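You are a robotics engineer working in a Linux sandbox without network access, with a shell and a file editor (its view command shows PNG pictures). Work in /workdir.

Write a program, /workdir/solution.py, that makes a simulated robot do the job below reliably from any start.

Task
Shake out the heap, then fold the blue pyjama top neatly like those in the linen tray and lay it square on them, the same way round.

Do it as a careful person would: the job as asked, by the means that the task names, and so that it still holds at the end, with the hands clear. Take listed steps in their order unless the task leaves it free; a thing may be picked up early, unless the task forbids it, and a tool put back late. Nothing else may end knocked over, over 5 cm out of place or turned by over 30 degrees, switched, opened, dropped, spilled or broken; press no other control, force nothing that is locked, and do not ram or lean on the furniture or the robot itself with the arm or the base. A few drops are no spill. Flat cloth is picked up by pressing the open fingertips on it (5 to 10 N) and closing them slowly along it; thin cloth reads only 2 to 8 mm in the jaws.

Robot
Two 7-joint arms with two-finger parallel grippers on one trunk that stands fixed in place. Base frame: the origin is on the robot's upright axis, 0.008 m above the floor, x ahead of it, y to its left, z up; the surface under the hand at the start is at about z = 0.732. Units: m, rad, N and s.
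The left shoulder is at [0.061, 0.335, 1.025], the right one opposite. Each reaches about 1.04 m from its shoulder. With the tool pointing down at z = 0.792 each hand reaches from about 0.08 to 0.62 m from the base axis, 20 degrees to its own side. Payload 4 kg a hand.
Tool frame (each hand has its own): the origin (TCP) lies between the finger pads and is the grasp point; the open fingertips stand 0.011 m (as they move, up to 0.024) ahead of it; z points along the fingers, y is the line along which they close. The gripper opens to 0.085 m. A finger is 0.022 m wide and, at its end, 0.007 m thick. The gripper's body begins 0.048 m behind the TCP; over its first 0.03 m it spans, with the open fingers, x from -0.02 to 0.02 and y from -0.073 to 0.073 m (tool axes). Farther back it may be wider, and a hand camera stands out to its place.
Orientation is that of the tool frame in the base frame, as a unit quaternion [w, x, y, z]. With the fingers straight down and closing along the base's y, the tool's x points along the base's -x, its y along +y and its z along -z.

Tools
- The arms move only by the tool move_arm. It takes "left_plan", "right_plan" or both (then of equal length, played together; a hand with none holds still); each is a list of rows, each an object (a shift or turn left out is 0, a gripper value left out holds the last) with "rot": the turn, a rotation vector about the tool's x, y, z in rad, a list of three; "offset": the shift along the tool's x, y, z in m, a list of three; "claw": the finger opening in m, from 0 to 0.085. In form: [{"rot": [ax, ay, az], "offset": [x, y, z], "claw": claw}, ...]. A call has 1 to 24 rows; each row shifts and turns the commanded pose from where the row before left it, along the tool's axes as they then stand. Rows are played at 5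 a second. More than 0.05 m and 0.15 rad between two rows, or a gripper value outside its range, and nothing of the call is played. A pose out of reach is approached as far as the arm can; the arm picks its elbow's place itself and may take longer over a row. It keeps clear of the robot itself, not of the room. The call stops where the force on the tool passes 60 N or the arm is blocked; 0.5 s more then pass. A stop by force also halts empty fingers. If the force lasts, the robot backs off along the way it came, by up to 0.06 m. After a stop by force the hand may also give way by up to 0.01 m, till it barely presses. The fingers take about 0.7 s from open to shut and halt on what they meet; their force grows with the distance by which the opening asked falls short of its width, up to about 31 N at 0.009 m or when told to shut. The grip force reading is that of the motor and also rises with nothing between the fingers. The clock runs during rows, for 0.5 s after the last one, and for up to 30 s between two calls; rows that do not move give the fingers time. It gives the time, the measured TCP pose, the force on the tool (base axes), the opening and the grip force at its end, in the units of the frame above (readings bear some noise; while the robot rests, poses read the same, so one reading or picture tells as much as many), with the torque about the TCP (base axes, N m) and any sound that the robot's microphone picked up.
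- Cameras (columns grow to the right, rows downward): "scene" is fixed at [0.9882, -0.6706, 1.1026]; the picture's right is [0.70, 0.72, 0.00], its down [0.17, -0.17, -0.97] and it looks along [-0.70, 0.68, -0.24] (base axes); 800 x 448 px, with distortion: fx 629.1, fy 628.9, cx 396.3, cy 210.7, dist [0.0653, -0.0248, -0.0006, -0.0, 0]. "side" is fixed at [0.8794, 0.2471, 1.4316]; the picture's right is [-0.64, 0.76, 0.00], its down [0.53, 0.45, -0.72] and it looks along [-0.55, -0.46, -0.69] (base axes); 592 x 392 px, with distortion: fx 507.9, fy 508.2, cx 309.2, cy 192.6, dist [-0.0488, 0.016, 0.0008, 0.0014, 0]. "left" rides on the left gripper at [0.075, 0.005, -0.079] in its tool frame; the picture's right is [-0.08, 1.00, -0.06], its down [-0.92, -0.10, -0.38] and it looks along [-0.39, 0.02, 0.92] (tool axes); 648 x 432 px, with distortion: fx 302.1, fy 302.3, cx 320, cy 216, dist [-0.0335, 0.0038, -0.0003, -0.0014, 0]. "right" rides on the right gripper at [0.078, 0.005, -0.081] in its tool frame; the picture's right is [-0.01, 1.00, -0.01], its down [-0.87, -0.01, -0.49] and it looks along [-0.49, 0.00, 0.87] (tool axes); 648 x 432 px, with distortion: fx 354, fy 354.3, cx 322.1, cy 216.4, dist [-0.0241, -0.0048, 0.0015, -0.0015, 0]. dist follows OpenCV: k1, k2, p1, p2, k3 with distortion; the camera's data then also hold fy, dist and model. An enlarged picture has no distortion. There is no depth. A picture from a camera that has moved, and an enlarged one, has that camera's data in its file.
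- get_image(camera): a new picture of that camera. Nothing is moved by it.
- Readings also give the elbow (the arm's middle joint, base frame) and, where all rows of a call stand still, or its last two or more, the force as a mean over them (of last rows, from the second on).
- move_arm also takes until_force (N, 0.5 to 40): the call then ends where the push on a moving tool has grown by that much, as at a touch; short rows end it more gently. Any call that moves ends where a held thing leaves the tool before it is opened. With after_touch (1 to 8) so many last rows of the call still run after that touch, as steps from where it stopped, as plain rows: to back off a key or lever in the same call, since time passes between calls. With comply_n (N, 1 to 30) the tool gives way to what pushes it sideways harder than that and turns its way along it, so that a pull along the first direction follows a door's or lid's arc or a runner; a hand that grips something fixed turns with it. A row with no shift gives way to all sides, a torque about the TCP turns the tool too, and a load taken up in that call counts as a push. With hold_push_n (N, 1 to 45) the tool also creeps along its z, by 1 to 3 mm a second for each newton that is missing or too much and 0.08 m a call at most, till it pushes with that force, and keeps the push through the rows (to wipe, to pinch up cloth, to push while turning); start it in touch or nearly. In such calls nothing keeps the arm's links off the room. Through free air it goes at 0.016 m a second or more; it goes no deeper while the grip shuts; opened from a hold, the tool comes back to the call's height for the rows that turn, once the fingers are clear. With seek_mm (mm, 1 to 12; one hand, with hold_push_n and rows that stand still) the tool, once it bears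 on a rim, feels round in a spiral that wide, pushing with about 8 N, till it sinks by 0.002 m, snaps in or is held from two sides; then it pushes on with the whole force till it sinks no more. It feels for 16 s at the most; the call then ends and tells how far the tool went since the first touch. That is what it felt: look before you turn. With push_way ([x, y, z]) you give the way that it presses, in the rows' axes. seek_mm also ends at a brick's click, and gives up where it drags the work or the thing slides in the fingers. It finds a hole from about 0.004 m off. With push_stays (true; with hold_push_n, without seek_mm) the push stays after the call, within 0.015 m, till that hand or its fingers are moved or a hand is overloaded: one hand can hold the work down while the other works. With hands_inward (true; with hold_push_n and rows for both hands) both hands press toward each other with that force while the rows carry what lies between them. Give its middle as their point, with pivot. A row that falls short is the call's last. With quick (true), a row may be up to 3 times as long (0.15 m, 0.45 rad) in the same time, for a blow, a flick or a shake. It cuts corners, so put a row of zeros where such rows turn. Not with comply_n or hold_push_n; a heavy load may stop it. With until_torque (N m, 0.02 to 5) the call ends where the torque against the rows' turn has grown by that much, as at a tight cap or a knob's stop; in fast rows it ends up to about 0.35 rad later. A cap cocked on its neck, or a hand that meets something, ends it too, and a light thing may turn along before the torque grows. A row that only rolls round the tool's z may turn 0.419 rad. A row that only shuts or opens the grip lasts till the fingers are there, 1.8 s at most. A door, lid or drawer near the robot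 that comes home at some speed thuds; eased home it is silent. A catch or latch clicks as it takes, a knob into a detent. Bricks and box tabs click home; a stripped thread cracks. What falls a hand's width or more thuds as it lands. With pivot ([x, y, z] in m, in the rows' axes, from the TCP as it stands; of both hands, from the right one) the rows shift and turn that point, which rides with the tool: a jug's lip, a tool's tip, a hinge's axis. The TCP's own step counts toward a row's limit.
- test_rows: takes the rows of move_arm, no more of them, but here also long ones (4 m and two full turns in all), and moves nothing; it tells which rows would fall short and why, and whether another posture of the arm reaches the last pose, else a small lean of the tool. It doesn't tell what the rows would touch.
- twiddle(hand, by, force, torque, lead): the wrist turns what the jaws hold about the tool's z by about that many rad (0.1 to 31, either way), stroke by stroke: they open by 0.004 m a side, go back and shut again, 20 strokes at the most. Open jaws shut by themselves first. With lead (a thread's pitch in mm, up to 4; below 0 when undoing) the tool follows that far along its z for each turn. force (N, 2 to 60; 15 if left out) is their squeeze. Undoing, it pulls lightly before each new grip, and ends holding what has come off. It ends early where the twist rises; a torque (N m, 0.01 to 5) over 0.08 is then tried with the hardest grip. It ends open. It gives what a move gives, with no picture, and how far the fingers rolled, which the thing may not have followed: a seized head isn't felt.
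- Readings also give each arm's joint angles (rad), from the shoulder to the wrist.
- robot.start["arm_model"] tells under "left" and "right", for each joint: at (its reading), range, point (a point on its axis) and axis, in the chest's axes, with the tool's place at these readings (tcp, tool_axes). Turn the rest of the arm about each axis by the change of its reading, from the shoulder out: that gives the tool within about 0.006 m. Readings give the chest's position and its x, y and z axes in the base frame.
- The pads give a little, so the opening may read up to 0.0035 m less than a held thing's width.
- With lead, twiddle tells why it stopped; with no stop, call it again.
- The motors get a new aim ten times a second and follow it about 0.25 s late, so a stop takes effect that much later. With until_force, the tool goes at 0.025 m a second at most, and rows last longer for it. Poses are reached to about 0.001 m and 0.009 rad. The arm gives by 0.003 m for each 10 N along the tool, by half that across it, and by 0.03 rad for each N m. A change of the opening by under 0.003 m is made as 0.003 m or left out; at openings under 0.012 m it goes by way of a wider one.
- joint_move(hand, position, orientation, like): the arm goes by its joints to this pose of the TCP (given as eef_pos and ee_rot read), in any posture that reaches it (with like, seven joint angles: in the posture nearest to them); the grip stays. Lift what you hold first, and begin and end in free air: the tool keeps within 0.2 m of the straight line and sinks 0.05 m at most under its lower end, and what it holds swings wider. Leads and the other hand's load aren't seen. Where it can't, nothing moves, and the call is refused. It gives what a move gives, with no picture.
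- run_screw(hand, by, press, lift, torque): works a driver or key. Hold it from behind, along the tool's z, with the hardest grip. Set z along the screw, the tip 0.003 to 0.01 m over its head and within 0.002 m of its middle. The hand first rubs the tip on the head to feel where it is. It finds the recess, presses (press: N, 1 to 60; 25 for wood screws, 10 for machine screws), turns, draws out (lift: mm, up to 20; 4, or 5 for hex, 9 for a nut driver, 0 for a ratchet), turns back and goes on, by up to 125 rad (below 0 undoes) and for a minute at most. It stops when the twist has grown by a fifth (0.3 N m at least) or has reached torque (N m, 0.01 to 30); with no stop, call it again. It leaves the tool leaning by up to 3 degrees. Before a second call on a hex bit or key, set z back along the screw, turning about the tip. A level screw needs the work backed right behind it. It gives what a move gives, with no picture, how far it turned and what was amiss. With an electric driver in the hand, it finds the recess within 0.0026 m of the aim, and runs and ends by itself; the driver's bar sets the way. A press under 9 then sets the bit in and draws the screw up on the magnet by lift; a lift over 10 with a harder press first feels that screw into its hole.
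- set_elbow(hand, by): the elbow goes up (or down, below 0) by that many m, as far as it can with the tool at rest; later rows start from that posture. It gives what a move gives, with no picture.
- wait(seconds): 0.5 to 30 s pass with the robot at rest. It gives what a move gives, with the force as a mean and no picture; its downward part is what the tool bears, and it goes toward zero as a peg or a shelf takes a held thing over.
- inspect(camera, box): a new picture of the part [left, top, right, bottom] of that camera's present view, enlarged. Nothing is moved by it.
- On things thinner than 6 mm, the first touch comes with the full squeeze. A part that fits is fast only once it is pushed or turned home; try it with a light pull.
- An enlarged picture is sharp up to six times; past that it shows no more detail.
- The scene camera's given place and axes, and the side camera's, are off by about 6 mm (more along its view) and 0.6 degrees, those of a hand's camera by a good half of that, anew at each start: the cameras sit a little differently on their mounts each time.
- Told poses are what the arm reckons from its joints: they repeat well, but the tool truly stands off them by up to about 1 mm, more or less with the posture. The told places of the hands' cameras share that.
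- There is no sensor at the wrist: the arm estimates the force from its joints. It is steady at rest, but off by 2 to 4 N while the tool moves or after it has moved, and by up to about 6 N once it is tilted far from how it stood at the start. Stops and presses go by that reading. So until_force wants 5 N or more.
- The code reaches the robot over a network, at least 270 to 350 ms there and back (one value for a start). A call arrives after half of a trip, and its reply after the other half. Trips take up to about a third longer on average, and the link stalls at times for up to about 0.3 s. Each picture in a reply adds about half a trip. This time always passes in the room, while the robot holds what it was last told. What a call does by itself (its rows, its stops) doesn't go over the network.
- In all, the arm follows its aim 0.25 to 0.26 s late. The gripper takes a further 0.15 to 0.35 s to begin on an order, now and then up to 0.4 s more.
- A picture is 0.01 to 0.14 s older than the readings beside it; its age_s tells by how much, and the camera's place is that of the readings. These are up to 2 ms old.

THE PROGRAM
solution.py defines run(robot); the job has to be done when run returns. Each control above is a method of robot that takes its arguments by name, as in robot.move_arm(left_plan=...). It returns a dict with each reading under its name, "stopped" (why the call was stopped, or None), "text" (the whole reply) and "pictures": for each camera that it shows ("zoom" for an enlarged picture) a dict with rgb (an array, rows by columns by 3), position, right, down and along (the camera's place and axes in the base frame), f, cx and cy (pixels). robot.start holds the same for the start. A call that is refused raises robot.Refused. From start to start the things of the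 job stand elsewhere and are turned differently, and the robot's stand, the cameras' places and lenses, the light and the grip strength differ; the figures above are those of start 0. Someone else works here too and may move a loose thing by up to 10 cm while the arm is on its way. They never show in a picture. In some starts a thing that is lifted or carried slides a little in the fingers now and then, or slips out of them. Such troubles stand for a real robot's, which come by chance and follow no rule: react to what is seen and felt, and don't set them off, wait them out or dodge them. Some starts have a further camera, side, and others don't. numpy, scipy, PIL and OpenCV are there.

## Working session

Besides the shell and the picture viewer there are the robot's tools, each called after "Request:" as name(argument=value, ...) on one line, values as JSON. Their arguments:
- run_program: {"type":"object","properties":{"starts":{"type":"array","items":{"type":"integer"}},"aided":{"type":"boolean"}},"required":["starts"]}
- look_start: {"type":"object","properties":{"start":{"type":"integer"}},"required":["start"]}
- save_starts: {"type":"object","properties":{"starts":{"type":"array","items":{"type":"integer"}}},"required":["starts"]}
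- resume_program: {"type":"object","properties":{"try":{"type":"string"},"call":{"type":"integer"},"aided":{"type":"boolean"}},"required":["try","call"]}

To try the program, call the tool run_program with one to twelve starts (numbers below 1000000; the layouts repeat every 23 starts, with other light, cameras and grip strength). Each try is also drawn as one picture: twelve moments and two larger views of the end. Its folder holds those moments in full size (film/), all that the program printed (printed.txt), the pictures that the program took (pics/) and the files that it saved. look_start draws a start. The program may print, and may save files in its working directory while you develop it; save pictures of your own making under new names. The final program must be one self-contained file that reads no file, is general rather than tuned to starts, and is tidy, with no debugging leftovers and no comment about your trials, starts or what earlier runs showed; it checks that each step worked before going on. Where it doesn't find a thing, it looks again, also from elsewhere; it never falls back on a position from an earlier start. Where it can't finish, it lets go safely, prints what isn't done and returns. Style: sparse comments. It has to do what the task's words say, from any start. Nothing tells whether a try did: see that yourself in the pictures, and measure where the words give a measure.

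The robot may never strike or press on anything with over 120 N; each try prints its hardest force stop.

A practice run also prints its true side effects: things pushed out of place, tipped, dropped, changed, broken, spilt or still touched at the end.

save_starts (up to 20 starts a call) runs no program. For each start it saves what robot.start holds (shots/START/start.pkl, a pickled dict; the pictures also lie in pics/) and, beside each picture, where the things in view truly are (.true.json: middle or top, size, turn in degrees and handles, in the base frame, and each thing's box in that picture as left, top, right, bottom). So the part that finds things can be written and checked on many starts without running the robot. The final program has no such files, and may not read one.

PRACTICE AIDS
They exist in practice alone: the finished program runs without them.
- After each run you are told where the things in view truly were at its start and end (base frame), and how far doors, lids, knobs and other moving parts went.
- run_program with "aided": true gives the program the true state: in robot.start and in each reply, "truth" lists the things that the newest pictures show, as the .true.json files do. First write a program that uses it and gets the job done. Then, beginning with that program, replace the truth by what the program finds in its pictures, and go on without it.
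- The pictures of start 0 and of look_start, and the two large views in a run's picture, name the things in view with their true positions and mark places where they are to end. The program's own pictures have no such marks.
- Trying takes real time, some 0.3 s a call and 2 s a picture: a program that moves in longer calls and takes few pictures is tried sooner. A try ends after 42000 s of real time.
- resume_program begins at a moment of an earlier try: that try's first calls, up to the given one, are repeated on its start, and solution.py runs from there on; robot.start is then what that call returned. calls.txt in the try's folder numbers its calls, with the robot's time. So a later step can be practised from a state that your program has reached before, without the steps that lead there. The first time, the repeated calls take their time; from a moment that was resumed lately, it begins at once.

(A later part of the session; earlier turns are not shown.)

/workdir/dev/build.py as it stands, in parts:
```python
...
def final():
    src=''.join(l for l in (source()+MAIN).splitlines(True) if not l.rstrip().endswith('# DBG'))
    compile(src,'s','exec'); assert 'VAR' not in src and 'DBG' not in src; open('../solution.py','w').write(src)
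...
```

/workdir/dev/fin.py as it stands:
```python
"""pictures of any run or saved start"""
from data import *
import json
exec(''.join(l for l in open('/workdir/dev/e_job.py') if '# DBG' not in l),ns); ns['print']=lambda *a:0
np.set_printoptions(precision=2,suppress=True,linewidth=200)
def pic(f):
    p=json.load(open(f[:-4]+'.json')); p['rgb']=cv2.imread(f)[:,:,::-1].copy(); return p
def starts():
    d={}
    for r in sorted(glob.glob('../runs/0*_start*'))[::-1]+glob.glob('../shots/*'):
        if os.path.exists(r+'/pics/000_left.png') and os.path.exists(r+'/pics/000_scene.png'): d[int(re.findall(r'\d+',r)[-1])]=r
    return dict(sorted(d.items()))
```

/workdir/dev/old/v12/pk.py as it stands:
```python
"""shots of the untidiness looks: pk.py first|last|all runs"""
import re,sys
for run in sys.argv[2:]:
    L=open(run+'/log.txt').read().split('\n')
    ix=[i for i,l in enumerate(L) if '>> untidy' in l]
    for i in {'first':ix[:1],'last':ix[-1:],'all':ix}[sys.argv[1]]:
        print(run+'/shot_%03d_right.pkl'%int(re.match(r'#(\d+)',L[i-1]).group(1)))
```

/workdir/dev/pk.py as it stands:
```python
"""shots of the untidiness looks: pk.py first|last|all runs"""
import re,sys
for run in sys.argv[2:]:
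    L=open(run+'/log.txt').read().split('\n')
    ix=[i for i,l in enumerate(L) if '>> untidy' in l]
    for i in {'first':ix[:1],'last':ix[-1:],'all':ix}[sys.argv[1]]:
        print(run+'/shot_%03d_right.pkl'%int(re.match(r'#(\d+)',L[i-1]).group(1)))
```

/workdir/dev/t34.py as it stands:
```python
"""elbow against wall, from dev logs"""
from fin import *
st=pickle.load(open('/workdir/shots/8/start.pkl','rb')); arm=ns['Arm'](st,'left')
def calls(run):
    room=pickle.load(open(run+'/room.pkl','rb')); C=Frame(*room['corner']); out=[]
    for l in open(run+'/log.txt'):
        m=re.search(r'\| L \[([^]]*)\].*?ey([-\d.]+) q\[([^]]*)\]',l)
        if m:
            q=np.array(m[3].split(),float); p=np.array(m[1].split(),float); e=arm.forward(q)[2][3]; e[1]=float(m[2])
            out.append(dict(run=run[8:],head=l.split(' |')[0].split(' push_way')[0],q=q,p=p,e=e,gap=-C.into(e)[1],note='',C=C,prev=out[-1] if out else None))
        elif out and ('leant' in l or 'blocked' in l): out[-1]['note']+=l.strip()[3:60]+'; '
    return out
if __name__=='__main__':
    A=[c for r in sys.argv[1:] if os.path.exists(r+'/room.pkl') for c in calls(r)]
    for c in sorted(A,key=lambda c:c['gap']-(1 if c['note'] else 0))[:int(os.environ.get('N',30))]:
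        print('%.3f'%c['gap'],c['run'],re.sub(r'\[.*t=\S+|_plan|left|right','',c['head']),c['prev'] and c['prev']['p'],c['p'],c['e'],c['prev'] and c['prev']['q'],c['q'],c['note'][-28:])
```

Request:
run_program(starts=[2042,3005,3009,3001,3003,3000,2996,2997,2999,2998,3010,3007], aided=true)

```text
start 2042: the program ran to its end; ended at 1661 s after 575 calls; force stops 0; side effects: none; picture: runs/047_start2042/film.png
truly, at the start (base frame, m): blue pyjama top middle [0.657, -0.081, 0.776], its own corners (two of the hem, then the upper outer ends) [[0.627, -0.108, 0.747], [0.666, -0.096, 0.786], [0.693, -0.189, 0.747], [0.599, -0.009, 0.747]], the middle of its top edge [0.733, -0.116, 0.751], 19% lying open; folded green pyjama top middle [0.632, -0.445, 0.782], turned -112.0 degrees; folded pink pyjama top middle [0.627, -0.45, 0.761], turned -115.0 degrees; linen tray middle [0.629, -0.449, 0.751], turned -114.0 degrees
truly, at the end (base frame, m): blue pyjama top middle [0.625, -0.439, 0.805], its own corners (two of the hem, then the upper outer ends) [[0.704, -0.444, 0.797], [0.661, -0.494, 0.794], [0.676, -0.467, 0.803], [0.665, -0.453, 0.802]], the middle of its top edge [0.739, -0.475, 0.794], 28% lying open
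real 15079

start 3005: the program ran to its end; ended at 480 s after 185 calls; force stops 0; side effects: none; picture: runs/047_start3005/film.png
truly, at the start (base frame, m): blue pyjama top middle [0.667, -0.034, 0.773], its own corners (two of the hem, then the upper outer ends) [[0.732, -0.039, 0.745], [0.651, -0.033, 0.745], [0.583, 0.032, 0.744], [0.712, -0.122, 0.744]], the middle of its top edge [0.566, -0.027, 0.748], 22% lying open; folded green pyjama top middle [0.637, -0.364, 0.779], turned -91.0 degrees; folded pink pyjama top middle [0.636, -0.376, 0.758], turned -93.0 degrees; linen tray middle [0.636, -0.369, 0.749], turned -92.0 degrees
truly, at the end (base frame, m): blue pyjama top middle [0.627, -0.36, 0.803], its own corners (two of the hem, then the upper outer ends) [[0.714, -0.36, 0.799], [0.69, -0.397, 0.807], [0.637, -0.318, 0.805], [0.655, -0.402, 0.807]], the middle of its top edge [0.749, -0.364, 0.791], 25% lying open
real 4821

start 3009: the program ran to its end; ended at 990 s after 361 calls; force stops 0; side effects: none; picture: runs/047_start3009/film.png
truly, at the start (base frame, m): blue pyjama top middle [0.607, -0.072, 0.768], its own corners (two of the hem, then the upper outer ends) [[0.545, -0.07, 0.741], [0.579, -0.08, 0.741], [0.688, -0.146, 0.741], [0.506, -0.07, 0.74]], the middle of its top edge [0.676, -0.07, 0.743], 20% lying open; folded green pyjama top middle [0.662, -0.453, 0.776], turned -105.0 degrees; folded pink pyjama top middle [0.658, -0.462, 0.754], turned -108.0 degrees; linen tray middle [0.659, -0.458, 0.745], turned -106.0 degrees; wash tub middle [0.784, 0.276, 0.784], turned -106.0 degrees
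truly, at the end (base frame, m): blue pyjama top middle [0.646, -0.451, 0.801], its own corners (two of the hem, then the upper outer ends) [[0.729, -0.431, 0.794], [0.708, -0.486, 0.791], [0.67, -0.519, 0.802], [0.662, -0.49, 0.798]], the middle of its top edge [0.762, -0.486, 0.788], 27% lying open
real 9033

start 3001: the program ran to its end; ended at 607 s after 223 calls; force stops 0; side effects: none; picture: runs/047_start3001/film.png
truly, at the start (base frame, m): blue pyjama top middle [0.636, -0.103, 0.768], its own corners (two of the hem, then the upper outer ends) [[0.636, -0.046, 0.736], [0.65, -0.088, 0.736], [0.647, -0.184, 0.736], [0.546, -0.061, 0.736]], the middle of its top edge [0.663, -0.158, 0.752], 20% lying open; folded green pyjama top middle [0.575, -0.434, 0.771], turned -76.0 degrees; folded pink pyjama top middle [0.577, -0.439, 0.75], turned -79.0 degrees; linen tray middle [0.575, -0.439, 0.74], turned -77.0 degrees; wash tub middle [0.85, 0.208, 0.78], turned -100.0 degrees
truly, at the end (base frame, m): blue pyjama top middle [0.572, -0.441, 0.793], its own corners (two of the hem, then the upper outer ends) [[0.647, -0.396, 0.787], [0.642, -0.451, 0.784], [0.633, -0.46, 0.789], [0.621, -0.448, 0.789]], the middle of its top edge [0.684, -0.402, 0.783], 29% lying open
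real 6783

start 3003: the program ran to its end; ended at 577 s after 210 calls; force stops 0; side effects: none; picture: runs/047_start3003/film.png
truly, at the start (base frame, m): blue pyjama top middle [0.652, 0.081, 0.765], its own corners (two of the hem, then the upper outer ends) [[0.706, 0.095, 0.745], [0.689, 0.119, 0.732], [0.573, 0.104, 0.732], [0.718, 0.125, 0.732]], the middle of its top edge [0.675, 0.059, 0.735], 16% lying open; wash tub middle [0.766, 0.39, 0.776], turned -84.0 degrees
truly, at the end (base frame, m): blue pyjama top middle [0.69, -0.356, 0.791], its own corners (two of the hem, then the upper outer ends) [[0.775, -0.349, 0.785], [0.745, -0.394, 0.784], [0.755, -0.353, 0.796], [0.739, -0.376, 0.789]], the middle of its top edge [0.802, -0.387, 0.779], 29% lying open
real 6112

start 3000: the program ran to its end; ended at 524 s after 202 calls; force stops 0; side effects: none; picture: runs/047_start3000/film.png
truly, at the start (base frame, m): blue pyjama top middle [0.609, -0.024, 0.777], its own corners (two of the hem, then the upper outer ends) [[0.57, -0.015, 0.748], [0.643, -0.002, 0.748], [0.679, -0.015, 0.751], [0.59, 0.066, 0.748]], the middle of its top edge [0.692, -0.022, 0.765], 20% lying open; folded green pyjama top middle [0.696, -0.407, 0.783], turned -85.0 degrees; wash tub middle [0.755, 0.329, 0.792], turned -98.0 degrees; folded pink pyjama top middle [0.695, -0.415, 0.762], turned -88.0 degrees; linen tray middle [0.695, -0.412, 0.752], turned -86.0 degrees
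truly, at the end (base frame, m): blue pyjama top middle [0.688, -0.401, 0.807], its own corners (two of the hem, then the upper outer ends) [[0.755, -0.367, 0.795], [0.758, -0.429, 0.795], [0.755, -0.382, 0.799], [0.719, -0.38, 0.801]], the middle of its top edge [0.805, -0.39, 0.795], 28% lying open
real 5713

start 2996: the program ran to its end; ended at 834 s after 319 calls; force stops 0; side effects: none; picture: runs/047_start2996/film.png
truly, at the start (base frame, m): blue pyjama top middle [0.644, -0.067, 0.757], its own corners (two of the hem, then the upper outer ends) [[0.588, -0.1, 0.732], [0.65, -0.102, 0.732], [0.727, -0.142, 0.741], [0.62, -0.011, 0.732]], the middle of its top edge [0.748, -0.123, 0.736], 19% lying open; folded green pyjama top middle [0.664, -0.447, 0.767], turned -93.0 degrees; folded pink pyjama top middle [0.662, -0.458, 0.746], turned -96.0 degrees; linen tray middle [0.663, -0.452, 0.736], turned -94.0 degrees; wash tub middle [0.786, 0.307, 0.776], turned -88.0 degrees
truly, at the end (base frame, m): blue pyjama top middle [0.653, -0.441, 0.79], its own corners (two of the hem, then the upper outer ends) [[0.727, -0.411, 0.785], [0.723, -0.49, 0.782], [0.7, -0.431, 0.788], [0.704, -0.465, 0.783]], the middle of its top edge [0.774, -0.46, 0.779], 28% lying open
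real 7891

start 2997: the program ran to its end; ended at 487 s after 186 calls; force stops 0; side effects: none; picture: runs/047_start2997/film.png
truly, at the start (base frame, m): blue pyjama top middle [0.603, -0.003, 0.78], its own corners (two of the hem, then the upper outer ends) [[0.588, 0.056, 0.749], [0.609, 0.018, 0.75], [0.638, -0.035, 0.749], [0.489, -0.003, 0.749]], the middle of its top edge [0.64, -0.055, 0.767], 20% lying open; folded green pyjama top middle [0.645, -0.317, 0.784], turned -78.0 degrees; folded pink pyjama top middle [0.648, -0.322, 0.763], turned -80.0 degrees; linen tray middle [0.645, -0.323, 0.754], turned -79.0 degrees; wash tub middle [0.806, 0.412, 0.793], turned -82.0 degrees
truly, at the end (base frame, m): blue pyjama top middle [0.641, -0.316, 0.808], its own corners (two of the hem, then the upper outer ends) [[0.679, -0.264, 0.797], [0.703, -0.314, 0.797], [0.672, -0.321, 0.809], [0.684, -0.291, 0.796]], the middle of its top edge [0.765, -0.302, 0.794], 29% lying open
real 5086

start 2999: the program ran to its end; ended at 427 s after 171 calls; force stops 0; side effects: none; picture: runs/047_start2999/film.png
truly, at the start (base frame, m): blue pyjama top middle [0.631, -0.132, 0.771], its own corners (two of the hem, then the upper outer ends) [[0.7, -0.181, 0.74], [0.673, -0.129, 0.739], [0.619, -0.02, 0.739], [0.614, -0.217, 0.739]], the middle of its top edge [0.621, -0.182, 0.74], 22% lying open; folded green pyjama top middle [0.584, -0.491, 0.774], turned -68.0 degrees; folded pink pyjama top middle [0.585, -0.503, 0.753], turned -71.0 degrees; linen tray middle [0.584, -0.496, 0.743], turned -69.0 degrees
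truly, at the end (base frame, m): blue pyjama top middle [0.572, -0.502, 0.797], its own corners (two of the hem, then the upper outer ends) [[0.637, -0.456, 0.786], [0.65, -0.512, 0.789], [0.611, -0.444, 0.806], [0.622, -0.528, 0.796]], the middle of its top edge [0.68, -0.453, 0.786], 28% lying open
real 4194

start 2998: the program ran to its end; ended at 505 s after 195 calls; force stops 0; side effects: none; picture: runs/047_start2998/film.png
truly, at the start (base frame, m): blue pyjama top middle [0.607, -0.061, 0.758], its own corners (two of the hem, then the upper outer ends) [[0.616, 0.003, 0.732], [0.6, -0.072, 0.756], [0.555, 0.029, 0.732], [0.681, -0.171, 0.732]], the middle of its top edge [0.513, -0.034, 0.732], 21% lying open; folded green pyjama top middle [0.563, -0.381, 0.767], turned -101.0 degrees; folded pink pyjama top middle [0.559, -0.395, 0.746], turned -103.0 degrees; linen tray middle [0.561, -0.386, 0.736], turned -102.0 degrees
truly, at the end (base frame, m): blue pyjama top middle [0.555, -0.381, 0.789], its own corners (two of the hem, then the upper outer ends) [[0.645, -0.359, 0.783], [0.605, -0.458, 0.786], [0.631, -0.354, 0.792], [0.592, -0.416, 0.788]], the middle of its top edge [0.669, -0.398, 0.779], 28% lying open
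real 4911

start 3010: the program ran to its end; ended at 1063 s after 385 calls; force stops 0; side effects: none; picture: runs/047_start3010/film.png
truly, at the start (base frame, m): blue pyjama top middle [0.603, 0.006, 0.775], its own corners (two of the hem, then the upper outer ends) [[0.55, -0.045, 0.74], [0.571, 0.005, 0.762], [0.656, -0.004, 0.74], [0.566, 0.065, 0.74]], the middle of its top edge [0.61, 0.033, 0.74], 17% lying open; folded green pyjama top middle [0.616, -0.398, 0.775], turned -80.0 degrees; folded pink pyjama top middle [0.619, -0.404, 0.754], turned -83.0 degrees; linen tray middle [0.616, -0.403, 0.744], turned -81.0 degrees; wash tub middle [0.755, 0.36, 0.784], turned -77.0 degrees
truly, at the end (base frame, m): blue pyjama top middle [0.605, -0.403, 0.8], its own corners (two of the hem, then the upper outer ends) [[0.687, -0.358, 0.794], [0.668, -0.426, 0.797], [0.638, -0.429, 0.796], [0.676, -0.414, 0.797]], the middle of its top edge [0.722, -0.378, 0.787], 28% lying open
real 9671

start 3007: the program ran to its end; ended at 502 s after 188 calls; force stops 0; side effects: none; picture: runs/047_start3007/film.png
truly, at the start (base frame, m): blue pyjama top middle [0.661, -0.082, 0.769], its own corners (two of the hem, then the upper outer ends) [[0.672, -0.04, 0.736], [0.687, -0.091, 0.736], [0.66, -0.199, 0.736], [0.607, -0.038, 0.736]], the middle of its top edge [0.658, -0.112, 0.791], 18% lying open; folded green pyjama top middle [0.647, -0.482, 0.771], turned -96.0 degrees; folded pink pyjama top middle [0.645, -0.491, 0.75], turned -99.0 degrees; linen tray middle [0.645, -0.486, 0.74], turned -98.0 degrees
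truly, at the end (base frame, m): blue pyjama top middle [0.637, -0.475, 0.794], its own corners (two of the hem, then the upper outer ends) [[0.721, -0.427, 0.784], [0.702, -0.514, 0.784], [0.676, -0.442, 0.794], [0.665, -0.52, 0.796]], the middle of its top edge [0.758, -0.493, 0.783], 28% lying open
real 5186
```

```bash
cd /workdir/dev; cat ../runs/047_*/log.txt | grep -E '!!' | sed -E 's/[-0-9.]+/N/g' | cut -c1-110 | sort | uniq -c | sort -rn | head; N=4 python3 t34.py ../runs/047_* | cut -c1-150; for r in ../runs/047_start*; do echo ${r##*start}; grep -E '>> (Trying|Not done|untidy|BARRED|A move|Trace)' $r/log.txt | cut -c7-130; done; python3 meas.py $(python3 pk.py all ../runs/047_start*) | cut -c1-110
```

```text
    126       !! stopped in row N (right hand): the force on the tool changed by as much as was asked; the commanded p
     34       !! stopped in row N (left hand): the force on the tool changed by as much as was asked; the commanded po
      6       !! left hand out of reach, approached as far as the arm can: row N
0.082 047_start3010 #224  move_arm =13 =13 quick=True [0.4  0.18 0.87] [0.43 0.17 1.31] [0.11 0.41 1.44] [ 1.1  0.4  0.9  2.2 -0.6  0.6 -1.3] [ 2.1 -0
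0.099 047_start3009 #63  move_arm =3 =3 quick=True [0.56 0.03 1.14] [0.45 0.18 1.3 ] [0.04 0.37 1.44] [ 0.8  0.4  0.3  1.1 -0.1  1.3 -0.1] [ 0.9 -0.1 
0.099 047_start3009 #240  move_arm =3 =3 quick=True [0.56 0.03 1.14] [0.45 0.19 1.3 ] [0.04 0.37 1.44] [ 0.8  0.4  0.3  1.1 -0.1  1.3 -0.1] [ 0.9 -0.1
0.099 047_start2042 #83  move_arm =4 =4 [0.47 0.26 0.79] [0.47 0.26 0.86] [0.22 0.36 1.41] [ 0.   0.6 -0.2  2.1  0.4  0.3  0.4] [-0.1  0.4 -0.4  2.1  
2042
Trying again: the top could not be spread out flat
Trying again: the top could not be spread out flat
untidy [ 0.283  0.144  0.066 -0.26   0.349 -0.117  0.749  0.075  0.847  0.34   0.158  0.18 ]
2996
untidy [ 0.491  0.305  0.319  0.513  0.81   0.818  0.146 -0.398 -0.67   0.909  0.467  0.363]
Trying again: the top does not lie neatly on the pile
untidy [ 0.339 -0.261  0.338  0.318  0.677  0.058  0.216  0.127 -0.638  0.16   0.37   0.275]
2997
untidy [ 0.42  -0.091 -0.09   0.301  0.331  0.21   0.373 -0.824 -0.755  0.254  0.187  0.259]
2998
untidy [ 0.326  0.298  0.163  0.25   0.489  0.548  0.055 -0.173 -0.13   0.64   0.438  0.192]
2999
untidy [ 0.208 -0.258  0.352  0.136  0.56  -0.122  0.201  0.227  0.146  0.158  0.162  0.136]
3000
untidy [ 0.188  0.284 -0.031 -0.222  0.157  0.062  0.58  -0.179  0.084  0.493  0.102  0.076]
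3001
untidy [ 0.398  0.094  0.159  0.116  0.557  0.21   0.172 -0.145  0.314  0.475  0.288  0.461]
3003
untidy [ 0.221  0.271  0.136  0.066  0.358  0.338  0.08  -0.432 -0.328  0.637  0.197  0.216]
3005
untidy [ 0.649 -0.138 -0.047 -0.38   0.602 -0.518 -0.118 -0.214 -0.051  0.196  0.302  0.224]
3007
untidy [ 0.359  0.247  0.125 -0.293  0.484 -0.046  0.275 -0.458 -0.338  0.492  0.077  0.198]
3009
untidy [ 0.464 -0.122  0.394 -0.294  0.859 -0.416  0.067  0.21   0.093  0.224  0.417  0.265]
Trying again: the top does not lie neatly on the pile
untidy [ 0.367 -0.421  0.49  -0.326  0.857 -0.746  0.03  -0.141 -0.441  0.216  0.108  0.323]
3010
untidy [ 0.183  0.349  0.176 -0.503  0.359 -0.155  0.3   -0.469 -1.032  0.651  0.231  0.142]
Trying again: the top does not lie neatly on the pile
Trying again: a side was not folded straight
untidy [ 0.236  0.285  0.159  0.399  0.395  0.684  0.067 -0.01   0.171  0.772  1.038  0.071]
Trying again: the top does not lie neatly on the pile
Not done: the top does not lie neatly folded on the pile
2042_512   gre dsize [ 1. -7.] turn 3 fill 0.95 far,near,l,r [ 6.  2.  5. -7.] w 177 180 184 183 neck [112.  1
2996_155   gre dsize [11. 14.] turn -3 fill 0.88 far,near,l,r [ 6.  8.  7. 14.] w 179 187 198 207 neck [113. -
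2996_292   gre dsize [ 8. -2.] turn -0 fill 0.94 far,near,l,r [ 3. 11. -6.  8.] w 177 180 186 191 neck [110. -
2997_159   gre dsize [-2.  3.] turn -1 fill 0.94 far,near,l,r [ 7. -2.  1.  4.] w 176 183 193 194 neck [119. -
2998_169   gre dsize [ 2. 10.] turn 0 fill 0.90 far,near,l,r [3. 6. 8. 6.] w 172 184 195 201 neck [108.   2.] 
2999_145   gre dsize [ 4. -7.] turn -0 fill 0.94 far,near,l,r [ -3.  14. -11.   7.] w 177 181 186 184 neck [10
3000_174   gre dsize [-3.  1.] turn 2 fill 0.93 far,near,l,r [ 4. -3.  9. -6.] w 177 182 189 192 neck [109.   
3001_197   gre dsize [4. 1.] turn 0 fill 0.92 far,near,l,r [5. 5. 1. 4.] w 175 182 188 195 neck [111.   7.] he
3003_183   gre dsize [-1.  6.] turn 1 fill 0.91 far,near,l,r [ 0.  3. 10. -0.] w 179 185 193 198 neck [102.  -
3005_157   gre dsize [  3. -18.] turn 2 fill 0.95 far,near,l,r [ 10.  -1.  -2. -11.] w 171 171 173 165 neck [1
3007_162   gre dsize [ 4. -3.] turn 2 fill 0.92 far,near,l,r [ 8.  2.  8. -8.] w 173 182 190 175 neck [111.  -
3009_157   gre dsize [ 12. -14.] turn 1 fill 0.93 far,near,l,r [ 3. 15. -1. -8.] w 176 172 172 170 neck [111. 
3009_335   gre dsize [ 12. -22.] turn -0 fill 0.95 far,near,l,r [ 0. 18. -9. -9.] w 168 168 169 167 neck [107.
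3010_157   gre dsize [ 1. -6.] turn 0 fill 0.91 far,near,l,r [  2.   5.   9. -12.] w 168 167 183 187 neck [104
3010_360   gre dsize [ 2. 14.] turn 1 fill 0.87 far,near,l,r [ 3.  4.  7. 11.] w 171 177 202 201 neck [105.   
```

View /workdir/view/a.jpg

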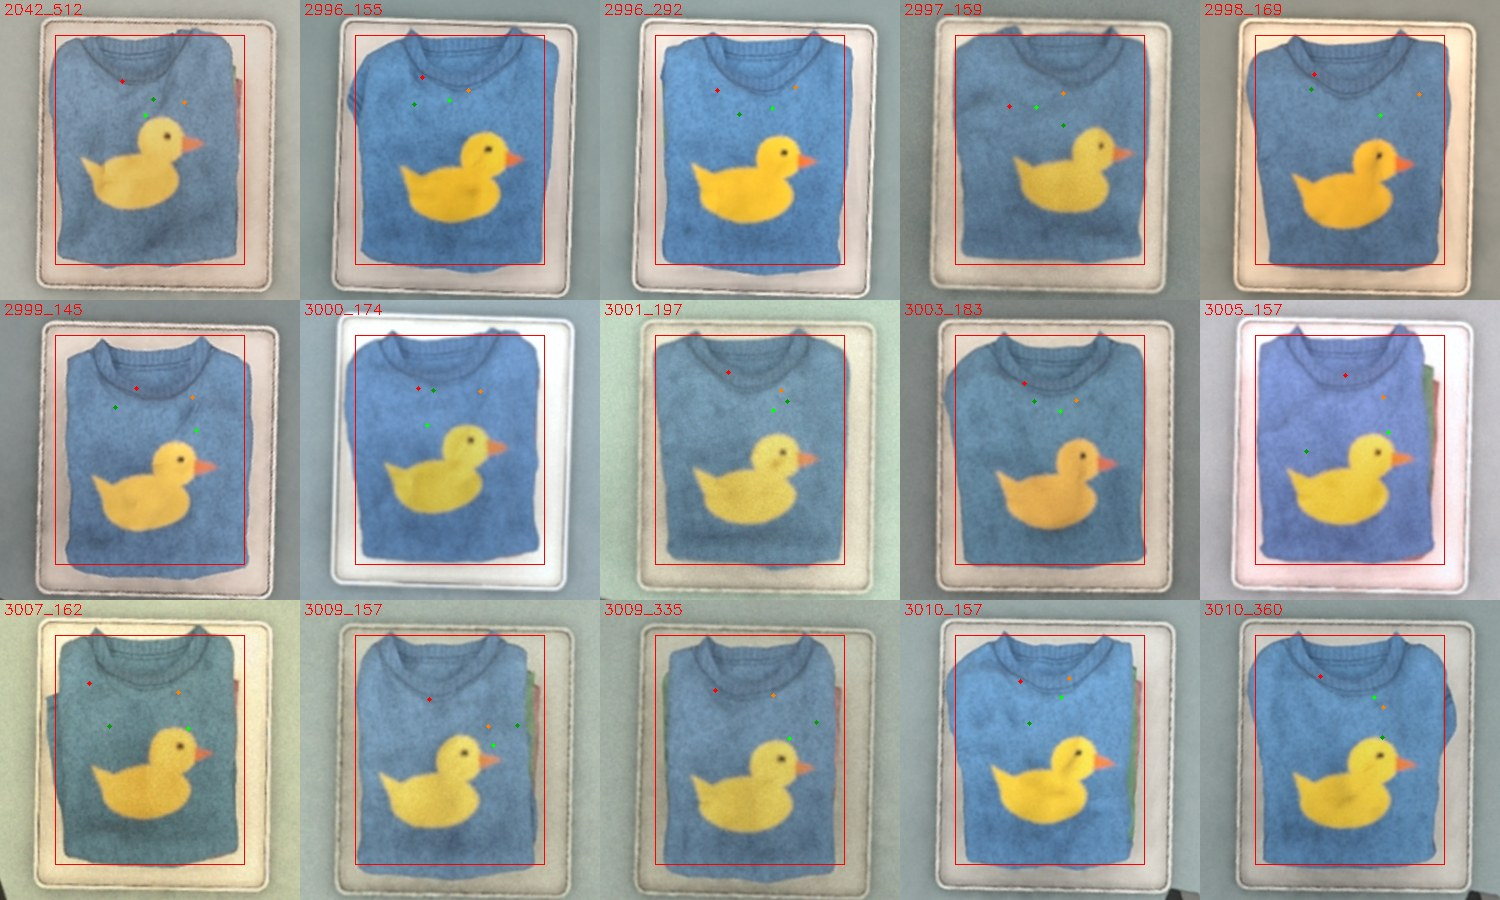

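```bash
cd /workdir/dev; python3 -c "from build import *; final()"; diff /workdir/solution.py old/final3.py && echo same; wc -l /workdir/solution.py; grep '>>' ../runs/047_start2042/log.txt | head -80
```

```text
same
1279 /workdir/solution.py
   >> tub [0.815 0.223] 12.25 [0.248 0.318]
   >> tub [1.007 0.184] -2.75 [0.224 0.307]
   >> print share 0.0 1.0 -73.0555038586382
   >> fit [0.057 0.874 0.024]
   >> Trying again: the top could not be spread out flat
   >> print share 0.0 1.0 -73.0555038586382
   >> fit [0.004 1.021 0.004]
   >> fit [0.058 0.648 0.199]
   >> fit [0.019 0.835 0.04 ]
   >> print share 0.2896551724137931 0.68 -73.0555038586382
   >> fit [0.008 0.926 0.009]
   >> fit [0.011 0.979 0.03 ]
   >> rumple [-0.011  0.004 -0.035  0.003]
   >> fit [0.057 0.911 0.057]
   >> Trying again: the top could not be spread out flat
   >> fit [0.035 0.884 0.02 ]
   >> fit [0.054 0.671 0.063]
   >> print share 0.2924137931034483 0.6813793103448276 -73.0555038586382
   >> fit [0.007 0.958 0.001]
   >> fit [0.008 1.009 0.019]
   >> rumple [-0.016 -0.005 -0.038 -0.006]
   >> edge [-0.004  0.008  0.009  0.   ]
   >> edge [0.006 0.005 0.001 0.003]
   >> tray [ 0.63  -0.449] -23.322802043775184 [0.3   0.261] [ 0.64  -0.262]
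   >> tray [ 0.64  -0.259] -22.822802043775184 [0.3   0.261] [ 0.64  -0.262]
   >> strip [0.433 0.184] -3.25 0.8916231940816579 0.043300000000000005 0.04089413279666709
   >> untidy [ 0.283  0.144  0.066 -0.26   0.349 -0.117  0.749  0.075  0.847  0.34   0.158  0.18 ]
   >> tray [ 0.64  -0.259] -23.115325311670937 [0.301 0.262] [ 0.63  -0.449]
   >> tray [ 0.628 -0.448] -22.615325311670937 [0.301 0.261] [ 0.63  -0.449]
   >> tub [1.007 0.184] -2.75 [0.222 0.307]
   >> tub [0.729 0.204] 3.25 [0.11  0.311]
   >> tub [0.813 0.223] 12.75 [0.248 0.321]
```

```bash
cd /workdir; sed -n 1,420p solution.py
```

```text
"""Shake out the blue pyjama top, fold it like those in the linen tray and lay it on them."""
import contextlib
import itertools
from collections import namedtuple

import cv2
import numpy as np
from scipy import ndimage, optimize, spatial, stats
from scipy.spatial.transform import Rotation

HANDS = ("left", "right")
OTHER = {"left": "right", "right": "left"}
SIDE = {"left": 1, "right": -1}
UP = np.array([0.0, 0.0, 1.0])
OPEN = 0.085
TIP = 0.024
HELD = 0.0008
UPPER_ARM, FOREARM, WRIST = 0.421, 0.314, 0.31
GIRTH = np.array([0.05] * 6 + [0.045] * 4 + [0.04, 0.02, 0.025])
TABLE_Z = 0.738
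TUB_HEIGHT = 0.09
ATTEMPTS = 8

To = namedtuple("To", "pos rot claw", defaults=(None, None, None))


class Stuck(Exception):
    """A step that cannot be done."""


# The last two come from measuring a thing of which a picture shows too little.
FAILURES = (Stuck, ValueError, IndexError)


def unit(v):
    return np.asarray(v, float) / (np.linalg.norm(v) + 1e-12)


def dist(a, b):
    return float(np.linalg.norm(np.subtract(a, b)))


def at(xy, z):
    return np.array([xy[0], xy[1], z], float)


def way(degrees):
    return np.array([np.cos(np.radians(degrees)), np.sin(np.radians(degrees))])


def heading(v):
    return float(np.degrees(np.arctan2(v[1], v[0])))


def wrap(degrees, period=360):
    return (degrees + period / 2) % period - period / 2


def turn(v):
    return cv2.Rodrigues(np.asarray(v, float))[0]


def rotvec(rot):
    return Rotation.from_matrix(rot).as_rotvec()


def aim(head, tilt, spin=0.0):
    """Tool axes: fingers tilted from straight down toward the heading, camera on that side."""
    h, t, s = np.radians([head, tilt, spin])
    return turn([0, 0, h]) @ turn([0, -t, 0]) @ np.diag([1.0, -1, -1]) @ turn([0, 0, s])


def spine(elbow, wrist, pos, fingers, camera):
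    """Points along the forearm and hand, and at the camera; GIRTH gives their radii."""
    return np.concatenate([np.linspace(elbow, wrist, 6), np.linspace(wrist, pos - 0.08 * fingers, 6)[1:],
                           [pos, pos - 0.095 * fingers + 0.075 * camera]])


class Arm:
    def __init__(self, start, hand):
        model = start["arm_model"][hand]
        axes, chest = np.array(start["chest axes"]), np.array(start["chest position"])
        self.zero = np.array(model["at"])
        self.low, self.high = np.array(model["range"]).T
        self.points = np.array(model["point"]) @ axes + chest
        self.axes = np.array([unit(a) for a in model["axis"]]) @ axes
        self.tcp = np.array(model["tcp"]) @ axes + chest
        self.tool = (np.array(model["tool_axes"]) @ axes).T

    def forward(self, q):
        rot, shift, points, axes = np.eye(3), np.zeros(3), [], []
        for point, axis, angle in zip(self.points, self.axes, q - self.zero):
            points.append(rot @ point + shift)
            axes.append(rot @ axis)
            rot = rot @ turn(axis * angle)
            shift = points[-1] - rot @ point
        return rot @ self.tcp + shift, rot @ self.tool, np.array(points), np.array(axes)

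    def solve(self, q, pos, rot, rounds=30, free=1):
        """The joints nearest to q for a pose, and by how much they miss it."""
        q = np.array(q, float)
        for _ in range(rounds):
            p, r, points, axes = self.forward(q)
            miss = np.r_[pos - p, rotvec(rot @ r.T)]
            if np.abs(miss).max() < 1e-3:
                break
            jac = np.vstack([np.cross(axes, p - points).T, axes.T]) * free
            dq = jac.T @ np.linalg.solve(jac @ jac.T + 1e-4 * np.eye(6), miss)
            q = np.clip(q + dq * min(1, 0.3 / np.abs(dq).max()), self.low, self.high)
        return q, np.abs(miss).max()


class Body:
    """Both arms, moved by poses in the base frame."""

    def __init__(self, robot):
        self.robot = robot
        self.state = robot.start
        self.arms = {hand: Arm(robot.start, hand) for hand in HANDS}
        self.tightest = ""

    def pos(self, hand):
        return np.array(self.state[hand + "_eef_pos"], float)

    def rot(self, hand):
        return Rotation.from_quat(np.roll(self.state[hand + "_ee_rot"], -1)).as_matrix()

    def now(self):
        return {hand: To(self.pos(hand), self.rot(hand)) for hand in HANDS}

    def width(self, hand):
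        return self.state[hand + "_width"]

    def joints(self, hand):
        return np.array(self.state[hand + "_joint angles"], float)

    def clearance(self, points):
        return np.ones(np.shape(points)[:-1])

    def call(self, name, **arguments):
        try:
            reply = getattr(self.robot, name)(**arguments)
        except self.robot.Refused as refusal:
            raise Stuck(f"a move was refused ({refusal})") from refusal
        self.state = {**self.state, **reply}
        return reply

    def rows(self, legs):
        """Cut legs, each {hand: To, "step": m a row, "rows": at least}, into poses a row apart."""
        path = [self.now()]
        for leg in legs:
            step, count, moves = leg.get("step", 0.048), leg.get("rows", 1), {}
            for hand in HANDS:
                to, now = leg.get(hand, To()), path[-1][hand]
                shift = np.zeros(3) if to.pos is None else to.pos - now.pos
                twist = np.zeros(3) if to.rot is None else rotvec(now.rot.T @ to.rot)
                size = max(np.linalg.norm(shift) / step, np.linalg.norm(twist) / max(3 * step, 0.1))
                count = max(count, int(np.ceil(size)))
                moves[hand] = now, shift, twist, to.claw
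            for part in np.arange(1, count + 1) / count:
                path.append({hand: To(now.pos + part * shift, now.rot @ turn(part * twist), claw)
                             for hand, (now, shift, twist, claw) in moves.items()})
        return path

    def strain(self, *legs):
        """How near legs come to joint ends, the room or the other arm: 0 is easy, 1 is too near."""
        q = {hand: self.joints(hand) for hand in HANDS}
        worst, excused = (0.0, ""), {}
        for pose in self.rows(legs):
            spines, strains = [], {}
            for hand, arm in self.arms.items():
                pos, rot, _ = pose[hand]
                q[hand], miss = arm.solve(q[hand], pos, rot, 8)
                joints = arm.forward(q[hand])[2]
                spines.append(spine(joints[3], joints[5], pos, rot[:, 2], rot[:, 0]))
                strains[f"the {hand} arm's reach"] = (miss - 0.001) / 0.003
                strains[f"the {hand} arm's joints"] = 0.9 - np.minimum(q[hand] - arm.low, arm.high - q[hand]).min() / 0.2
            strains["the wall or the tub"] = (0.07 - (self.clearance(spines) - GIRTH).min()) / 0.05
            strains["the wall at the elbow"] = (0.135 - self.clearance(spines[0][0])) / 0.05
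            strains["the other arm"] = (0.06 - (spatial.distance.cdist(*spines) - np.add.outer(GIRTH, GIRTH)).min()) / 0.05
            for name, strain in strains.items():
                worst = max(worst, (strain - excused.setdefault(name, max(strain - 0.85, 0)), name))
            if worst[0] >= 1:
                break
        self.tightest = worst[1]
        return worst[0]

    def go(self, *legs, **options):
        """Play legs; False if the arms were stopped or fell short."""
        hands = [hand for hand in HANDS if any(hand in leg for leg in legs)]
        if self.strain(*legs) >= 1:
            self.straighten(hands)
            if self.strain(*legs) >= 1:
                if len(legs) == 1:
                    raise Stuck(f"a move is barred by {self.tightest}")
                return all(self.go(leg, **options) for leg in legs)
        path = self.rows(legs)
        plans = {hand: [] for hand in hands}
        for before, after in zip(path, path[1:]):
            for hand in hands:
                a, b = before[hand], after[hand]
                row = {"offset": (a.rot.T @ (b.pos - a.pos)).tolist(), "rot": rotvec(a.rot.T @ b.rot).round(7).tolist()}
                plans[hand].append(row if b.claw is None else {**row, "claw": float(b.claw)})
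        if any(leg.get("step", 0) > 0.048 for leg in legs):
            options["quick"] = True
        for first in range(0, len(path) - 1, 24):
            part = {hand + "_plan": plans[hand][first:first + 24] for hand in hands}
            stopped = self.call("move_arm", **part, **options)["stopped"]
            if stopped:
                if "until_force" not in options:
                    print("A move was stopped:", stopped)
                return False
        return all(dist(self.pos(hand), path[-1][hand].pos) < 0.02 for hand in hands)

    def raise_elbow(self):
        """Bring the left elbow back up if it has swung out toward the wall."""
        shoulder, elbow, wrist = self.arms["left"].forward(self.joints("left"))[2][[1, 3, 5]]
        if (elbow - shoulder)[:2] @ way(heading(wrist - shoulder) + 90) > 0.05 and self.clearance(elbow) < 0.17:
            with contextlib.suppress(Stuck):
                self.call("set_elbow", hand="left", by=0.1)

    def unwind(self, hand, pos, rot, slack=0.45):
        """Go to a pose with the elbow up and the wrist in the middle of its range."""
        arm = self.arms[hand]
        wrist = pos - WRIST * rot[:, 2] - arm.points[1]
        ahead = arm.forward([0, 0.3, 0, 1.2, 0, 1.2, 0])[0] - arm.points[1]
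        swing = arm.axes[0, 2] * np.radians(heading(wrist) - heading(ahead))
        like, miss = arm.solve([swing, 0.3, 0, 1.2, 0, 1.2, 0], pos, rot, free=[1, 1, 0.3, 1, 1, 1, 1])
        if miss > 0.003 or dist(pos, self.pos(hand)) < 0.01 and np.abs(like - self.joints(hand)).max() < slack:
            return
        quat = np.roll(Rotation.from_matrix(rot).as_quat(), 1)
        self.call("joint_move", hand=hand, position=pos.tolist(), orientation=quat.tolist(), like=like.tolist())

    def straighten(self, hands):
        self.raise_elbow()
        for hand in hands:
            if self.pos(hand)[2] > TABLE_Z + 0.2:
                self.unwind(hand, self.pos(hand), self.rot(hand), 0.1)

    def withdraw(self, poses):
        """Take empty hands to poses in free air, by their joints where the straight way is barred."""
        lift = {hand: To(self.pos(hand) + 0.08 * UP, None, OPEN) for hand in poses}
        singly = [{hand: pose, "step": 0.14} for hand, pose in poses.items()]
        ways = [[{**poses, "step": 0.14}], [lift, *singly], [lift, *singly[::-1]]]
        self.go(*next((legs for legs in ways if self.strain(*legs) < 1), [lift]))
        for hand, pose in poses.items():
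            self.unwind(hand, pose.pos, pose.rot)
            if dist(self.pos(hand), pose.pos) > 0.03:
                raise Stuck(f"the {hand} hand did not get clear")


def disc(radius):
    return cv2.getStructuringElement(cv2.MORPH_ELLIPSE, (2 * radius + 1, 2 * radius + 1))


def morph(mask, operation, radius):
    return cv2.morphologyEx(mask.astype(np.uint8), operation, disc(radius)) > 0


def largest(mask):
    labels, count = ndimage.label(mask)
    return labels == 1 + np.argmax(np.bincount(labels.ravel())[1:]) if count else mask


def middle(mask):
    return np.argwhere(mask).mean(axis=0)[::-1]


CELL = 0.002
GRID = np.stack(np.meshgrid(np.arange(1.32, 0.26, -CELL), np.arange(0.68, -0.8, -CELL), indexing="ij"), -1)


def cells(points):
    """Column and row of base-frame points in the top-down grid."""
    return ((GRID[0, 0] - np.asarray(points)[..., :2]) / CELL)[..., ::-1]


def sample(layer, points):
    return ndimage.map_coordinates(layer, np.moveaxis(cells(points), -1, 0)[::-1], order=1, mode="nearest")


def filled(*polygons):
    mask = np.zeros(GRID.shape[:2], np.uint8)
    for polygon in polygons:
        cv2.fillPoly(mask, [np.round(cells(polygon) * 8).astype(np.int32)], 1, shift=3)
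    return mask > 0


def depth_in(mask):
    """Distance to the mask's outline, below 0 outside."""
    inner, outer = (cv2.distanceTransform(m.astype(np.uint8), cv2.DIST_L2, 5) for m in (mask, ~mask))
    return np.where(mask, inner - 0.5, 0.5 - outer) * CELL


def outline(mask):
    ring = max(cv2.findContours(mask.astype(np.uint8), cv2.RETR_EXTERNAL, cv2.CHAIN_APPROX_NONE)[0], key=len)
    return GRID[ring[:, 0, 1], ring[:, 0, 0]]


class Frame:
    """A place and heading on the table; its axes point ahead and to the left."""

    def __init__(self, origin, head):
        self.origin, self.head = np.array(origin[:2], float), head
        self.axes = np.array([way(head), way(head + 90)])

    def out(self, points):
        return self.origin + np.asarray(points, float) @ self.axes

    def into(self, points):
        return (np.asarray(points, float)[..., :2] - self.origin) @ self.axes.T


def box_round(points, head):
    """Middle frame and size of the box round points at a heading."""
    frame = Frame(points.mean(axis=0), head)
    low, high = np.percentile(frame.into(points), [0.1, 99.9], axis=0)
    return Frame(frame.out((low + high) / 2), head), high - low


def tight_box(points, head, leeway=20):
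    """Middle frame and size of the smallest box round points, near a heading."""
    return min((box_round(points, h) for h in head + np.arange(-leeway, leeway, 0.5)), key=lambda box: box[1].prod())


def edge_of(mask, frame, side):
    """Points along the left (1) or right (-1) edge of a mask, in a frame, without its ends."""
    ahead, aside = frame.into(outline(mask)).T
    stations = np.linspace(ahead.min() + 0.012, ahead.max() - 0.03, 30)
    return np.array([[station, side * (side * aside[np.abs(ahead - station) < 0.007]).max()] for station in stations])


class View:
    """A picture with its camera. Tints are log(B/G) and log(G/R), less those of the table top; shade is relative light."""

    def __init__(self, picture, table_tint=(0.0, 0.0)):
        self.rgb = np.asarray(picture["rgb"])
        self.origin = np.array(picture["position"], float)
        self.axes = np.array([picture[name] for name in ("right", "down", "along")], float)
        self.lens = np.array([[picture["f"], 0, picture["cx"]],
                              [0, picture.get("fy", picture["f"]), picture["cy"]], [0, 0, 1]], float)
        self.warp = np.array(picture.get("dist", np.zeros(5)), float)
        smooth = cv2.GaussianBlur(self.rgb.astype(np.float32), (0, 0), 0.9)
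        logs = np.log(smooth + 6)
        self.tint = np.dstack([logs[..., 2] - logs[..., 1], logs[..., 1] - logs[..., 0]]) - np.float32(table_tint)
        self.light = smooth.max(axis=2)
        self.shade = self.light / np.median(self.light)
        self.glare = smooth[..., 0] > 251

    def pixels(self, points):
        local = (np.asarray(points, float) - self.origin) @ self.axes.T
        x, y = (local[..., i] / np.maximum(local[..., 2], 1e-4) for i in (0, 1))
        k1, k2, p1, p2 = self.warp[:4]
        r2 = x * x + y * y
        gain = 1 + k1 * r2 + k2 * r2 * r2
        bent = np.stack([x * gain + 2 * p1 * x * y + p2 * (r2 + 2 * x * x),
                         y * gain + 2 * p2 * x * y + p1 * (r2 + 2 * y * y)], -1)
        return np.where((r2 < 2.8)[..., None], bent * np.diag(self.lens)[:2] + self.lens[:2, 2], -1e4)

    def rays(self, pixels):
        flat = cv2.undistortPoints(np.array(pixels, float).reshape(-1, 1, 2), self.lens, self.warp)[:, 0]
        return np.c_[flat, np.ones(len(flat))] @ self.axes

    def on_plane(self, pixels, point, normal=UP):
        rays = self.rays(pixels)
        return self.origin + rays * ((point - self.origin) @ normal / (rays @ normal))[:, None]

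    def from_above(self, layer, z):
        """A layer of the picture on the top-down grid, as if all lay at height z."""
        where = self.pixels(np.dstack([GRID, np.full(GRID.shape[:2], z)])).astype(np.float32)
        flat = cv2.remap(layer.astype(np.float32), where, None, cv2.INTER_LINEAR)
        return flat > 0.5 if layer.dtype == bool else flat

    def table(self):
        return (np.hypot(self.tint[..., 0], self.tint[..., 1]) < 0.045) & (self.shade > 0.28) & ~self.glare

    def blue(self):
        return (self.tint[..., 0] + 0.4 * self.tint[..., 1] > 0.13) & (self.shade > 0.16)

    def yellow(self):
        bleach = np.where(self.light > 245, 0.4, 1)
        return (self.tint.sum(axis=2) < -0.42 * bleach) & (self.tint[..., 0] < -0.32 * bleach) & (self.shade > 0.43)


# The left half of a flat top, neck to hem, from its middle: toward the collar, and to the left.
HALF = np.array([[0.195, 0.02], [0.207, 0.054], [0.164, 0.134], [0.091, 0.25], [0.012, 0.193], [0.022, 0.159], [-0.207, 0.153]])
COLLAR, SHOULDER, HEM = HALF[[1, 2, 6]]
PRINT = 0.05
SLEEVES_OUT, SLEEVES_IN = (np.vstack([half, half[::-1] * [1, -1]]) for half in (HALF, np.delete(HALF, [3, 4], axis=0)))
BODY_RING = np.vstack([np.linspace(a, b, int(dist(a, b) / 0.02) + 1, endpoint=False)
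                       for a, b in zip(SLEEVES_IN, np.roll(SLEEVES_IN, -1, axis=0))])
PATTERN_SPOT = np.array([0.8, 0.0])
PATTERN_DEPTHS = [depth_in(filled(pattern + PATTERN_SPOT)) for pattern in (SLEEVES_OUT, SLEEVES_IN)]

Sight = namedtuple("Sight", "mask mark")


def mirror_axis(mask, guess):
    """The frame, near a guess, in whose axis the body and collar of a flat top are best mirrored."""
    ring, inside = outline(mask), depth_in(mask)
    ahead, aside = guess.into(ring).T
    ring = ring[(ahead < -0.03) & (ahead > -0.17) | (ahead > 0.1) & (np.abs(aside) < 0.11)]

    def frame(values):
        return Frame(guess.out([0, values[0]]), guess.head + values[1])

    def misses(values):
        return sample(inside, frame(values).out(frame(values).into(ring) * [1, -1]))

    fits = [optimize.least_squares(misses, [0, turned], x_scale=[1, 400], loss="soft_l1", f_scale=0.003) for turned in (-8, 8)]
    return frame(min(fits, key=lambda fit: fit.cost).x)


def front_frame(sight):
    """The frame at the print, heading toward the collar, if the top lies open with its front up; else None."""
    if sight.mark is None:
        return None
    ring, inside, centre = outline(sight.mask)[::6], depth_in(sight.mask), GRID[sight.mask].mean(axis=0)

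    def misses(values):
```

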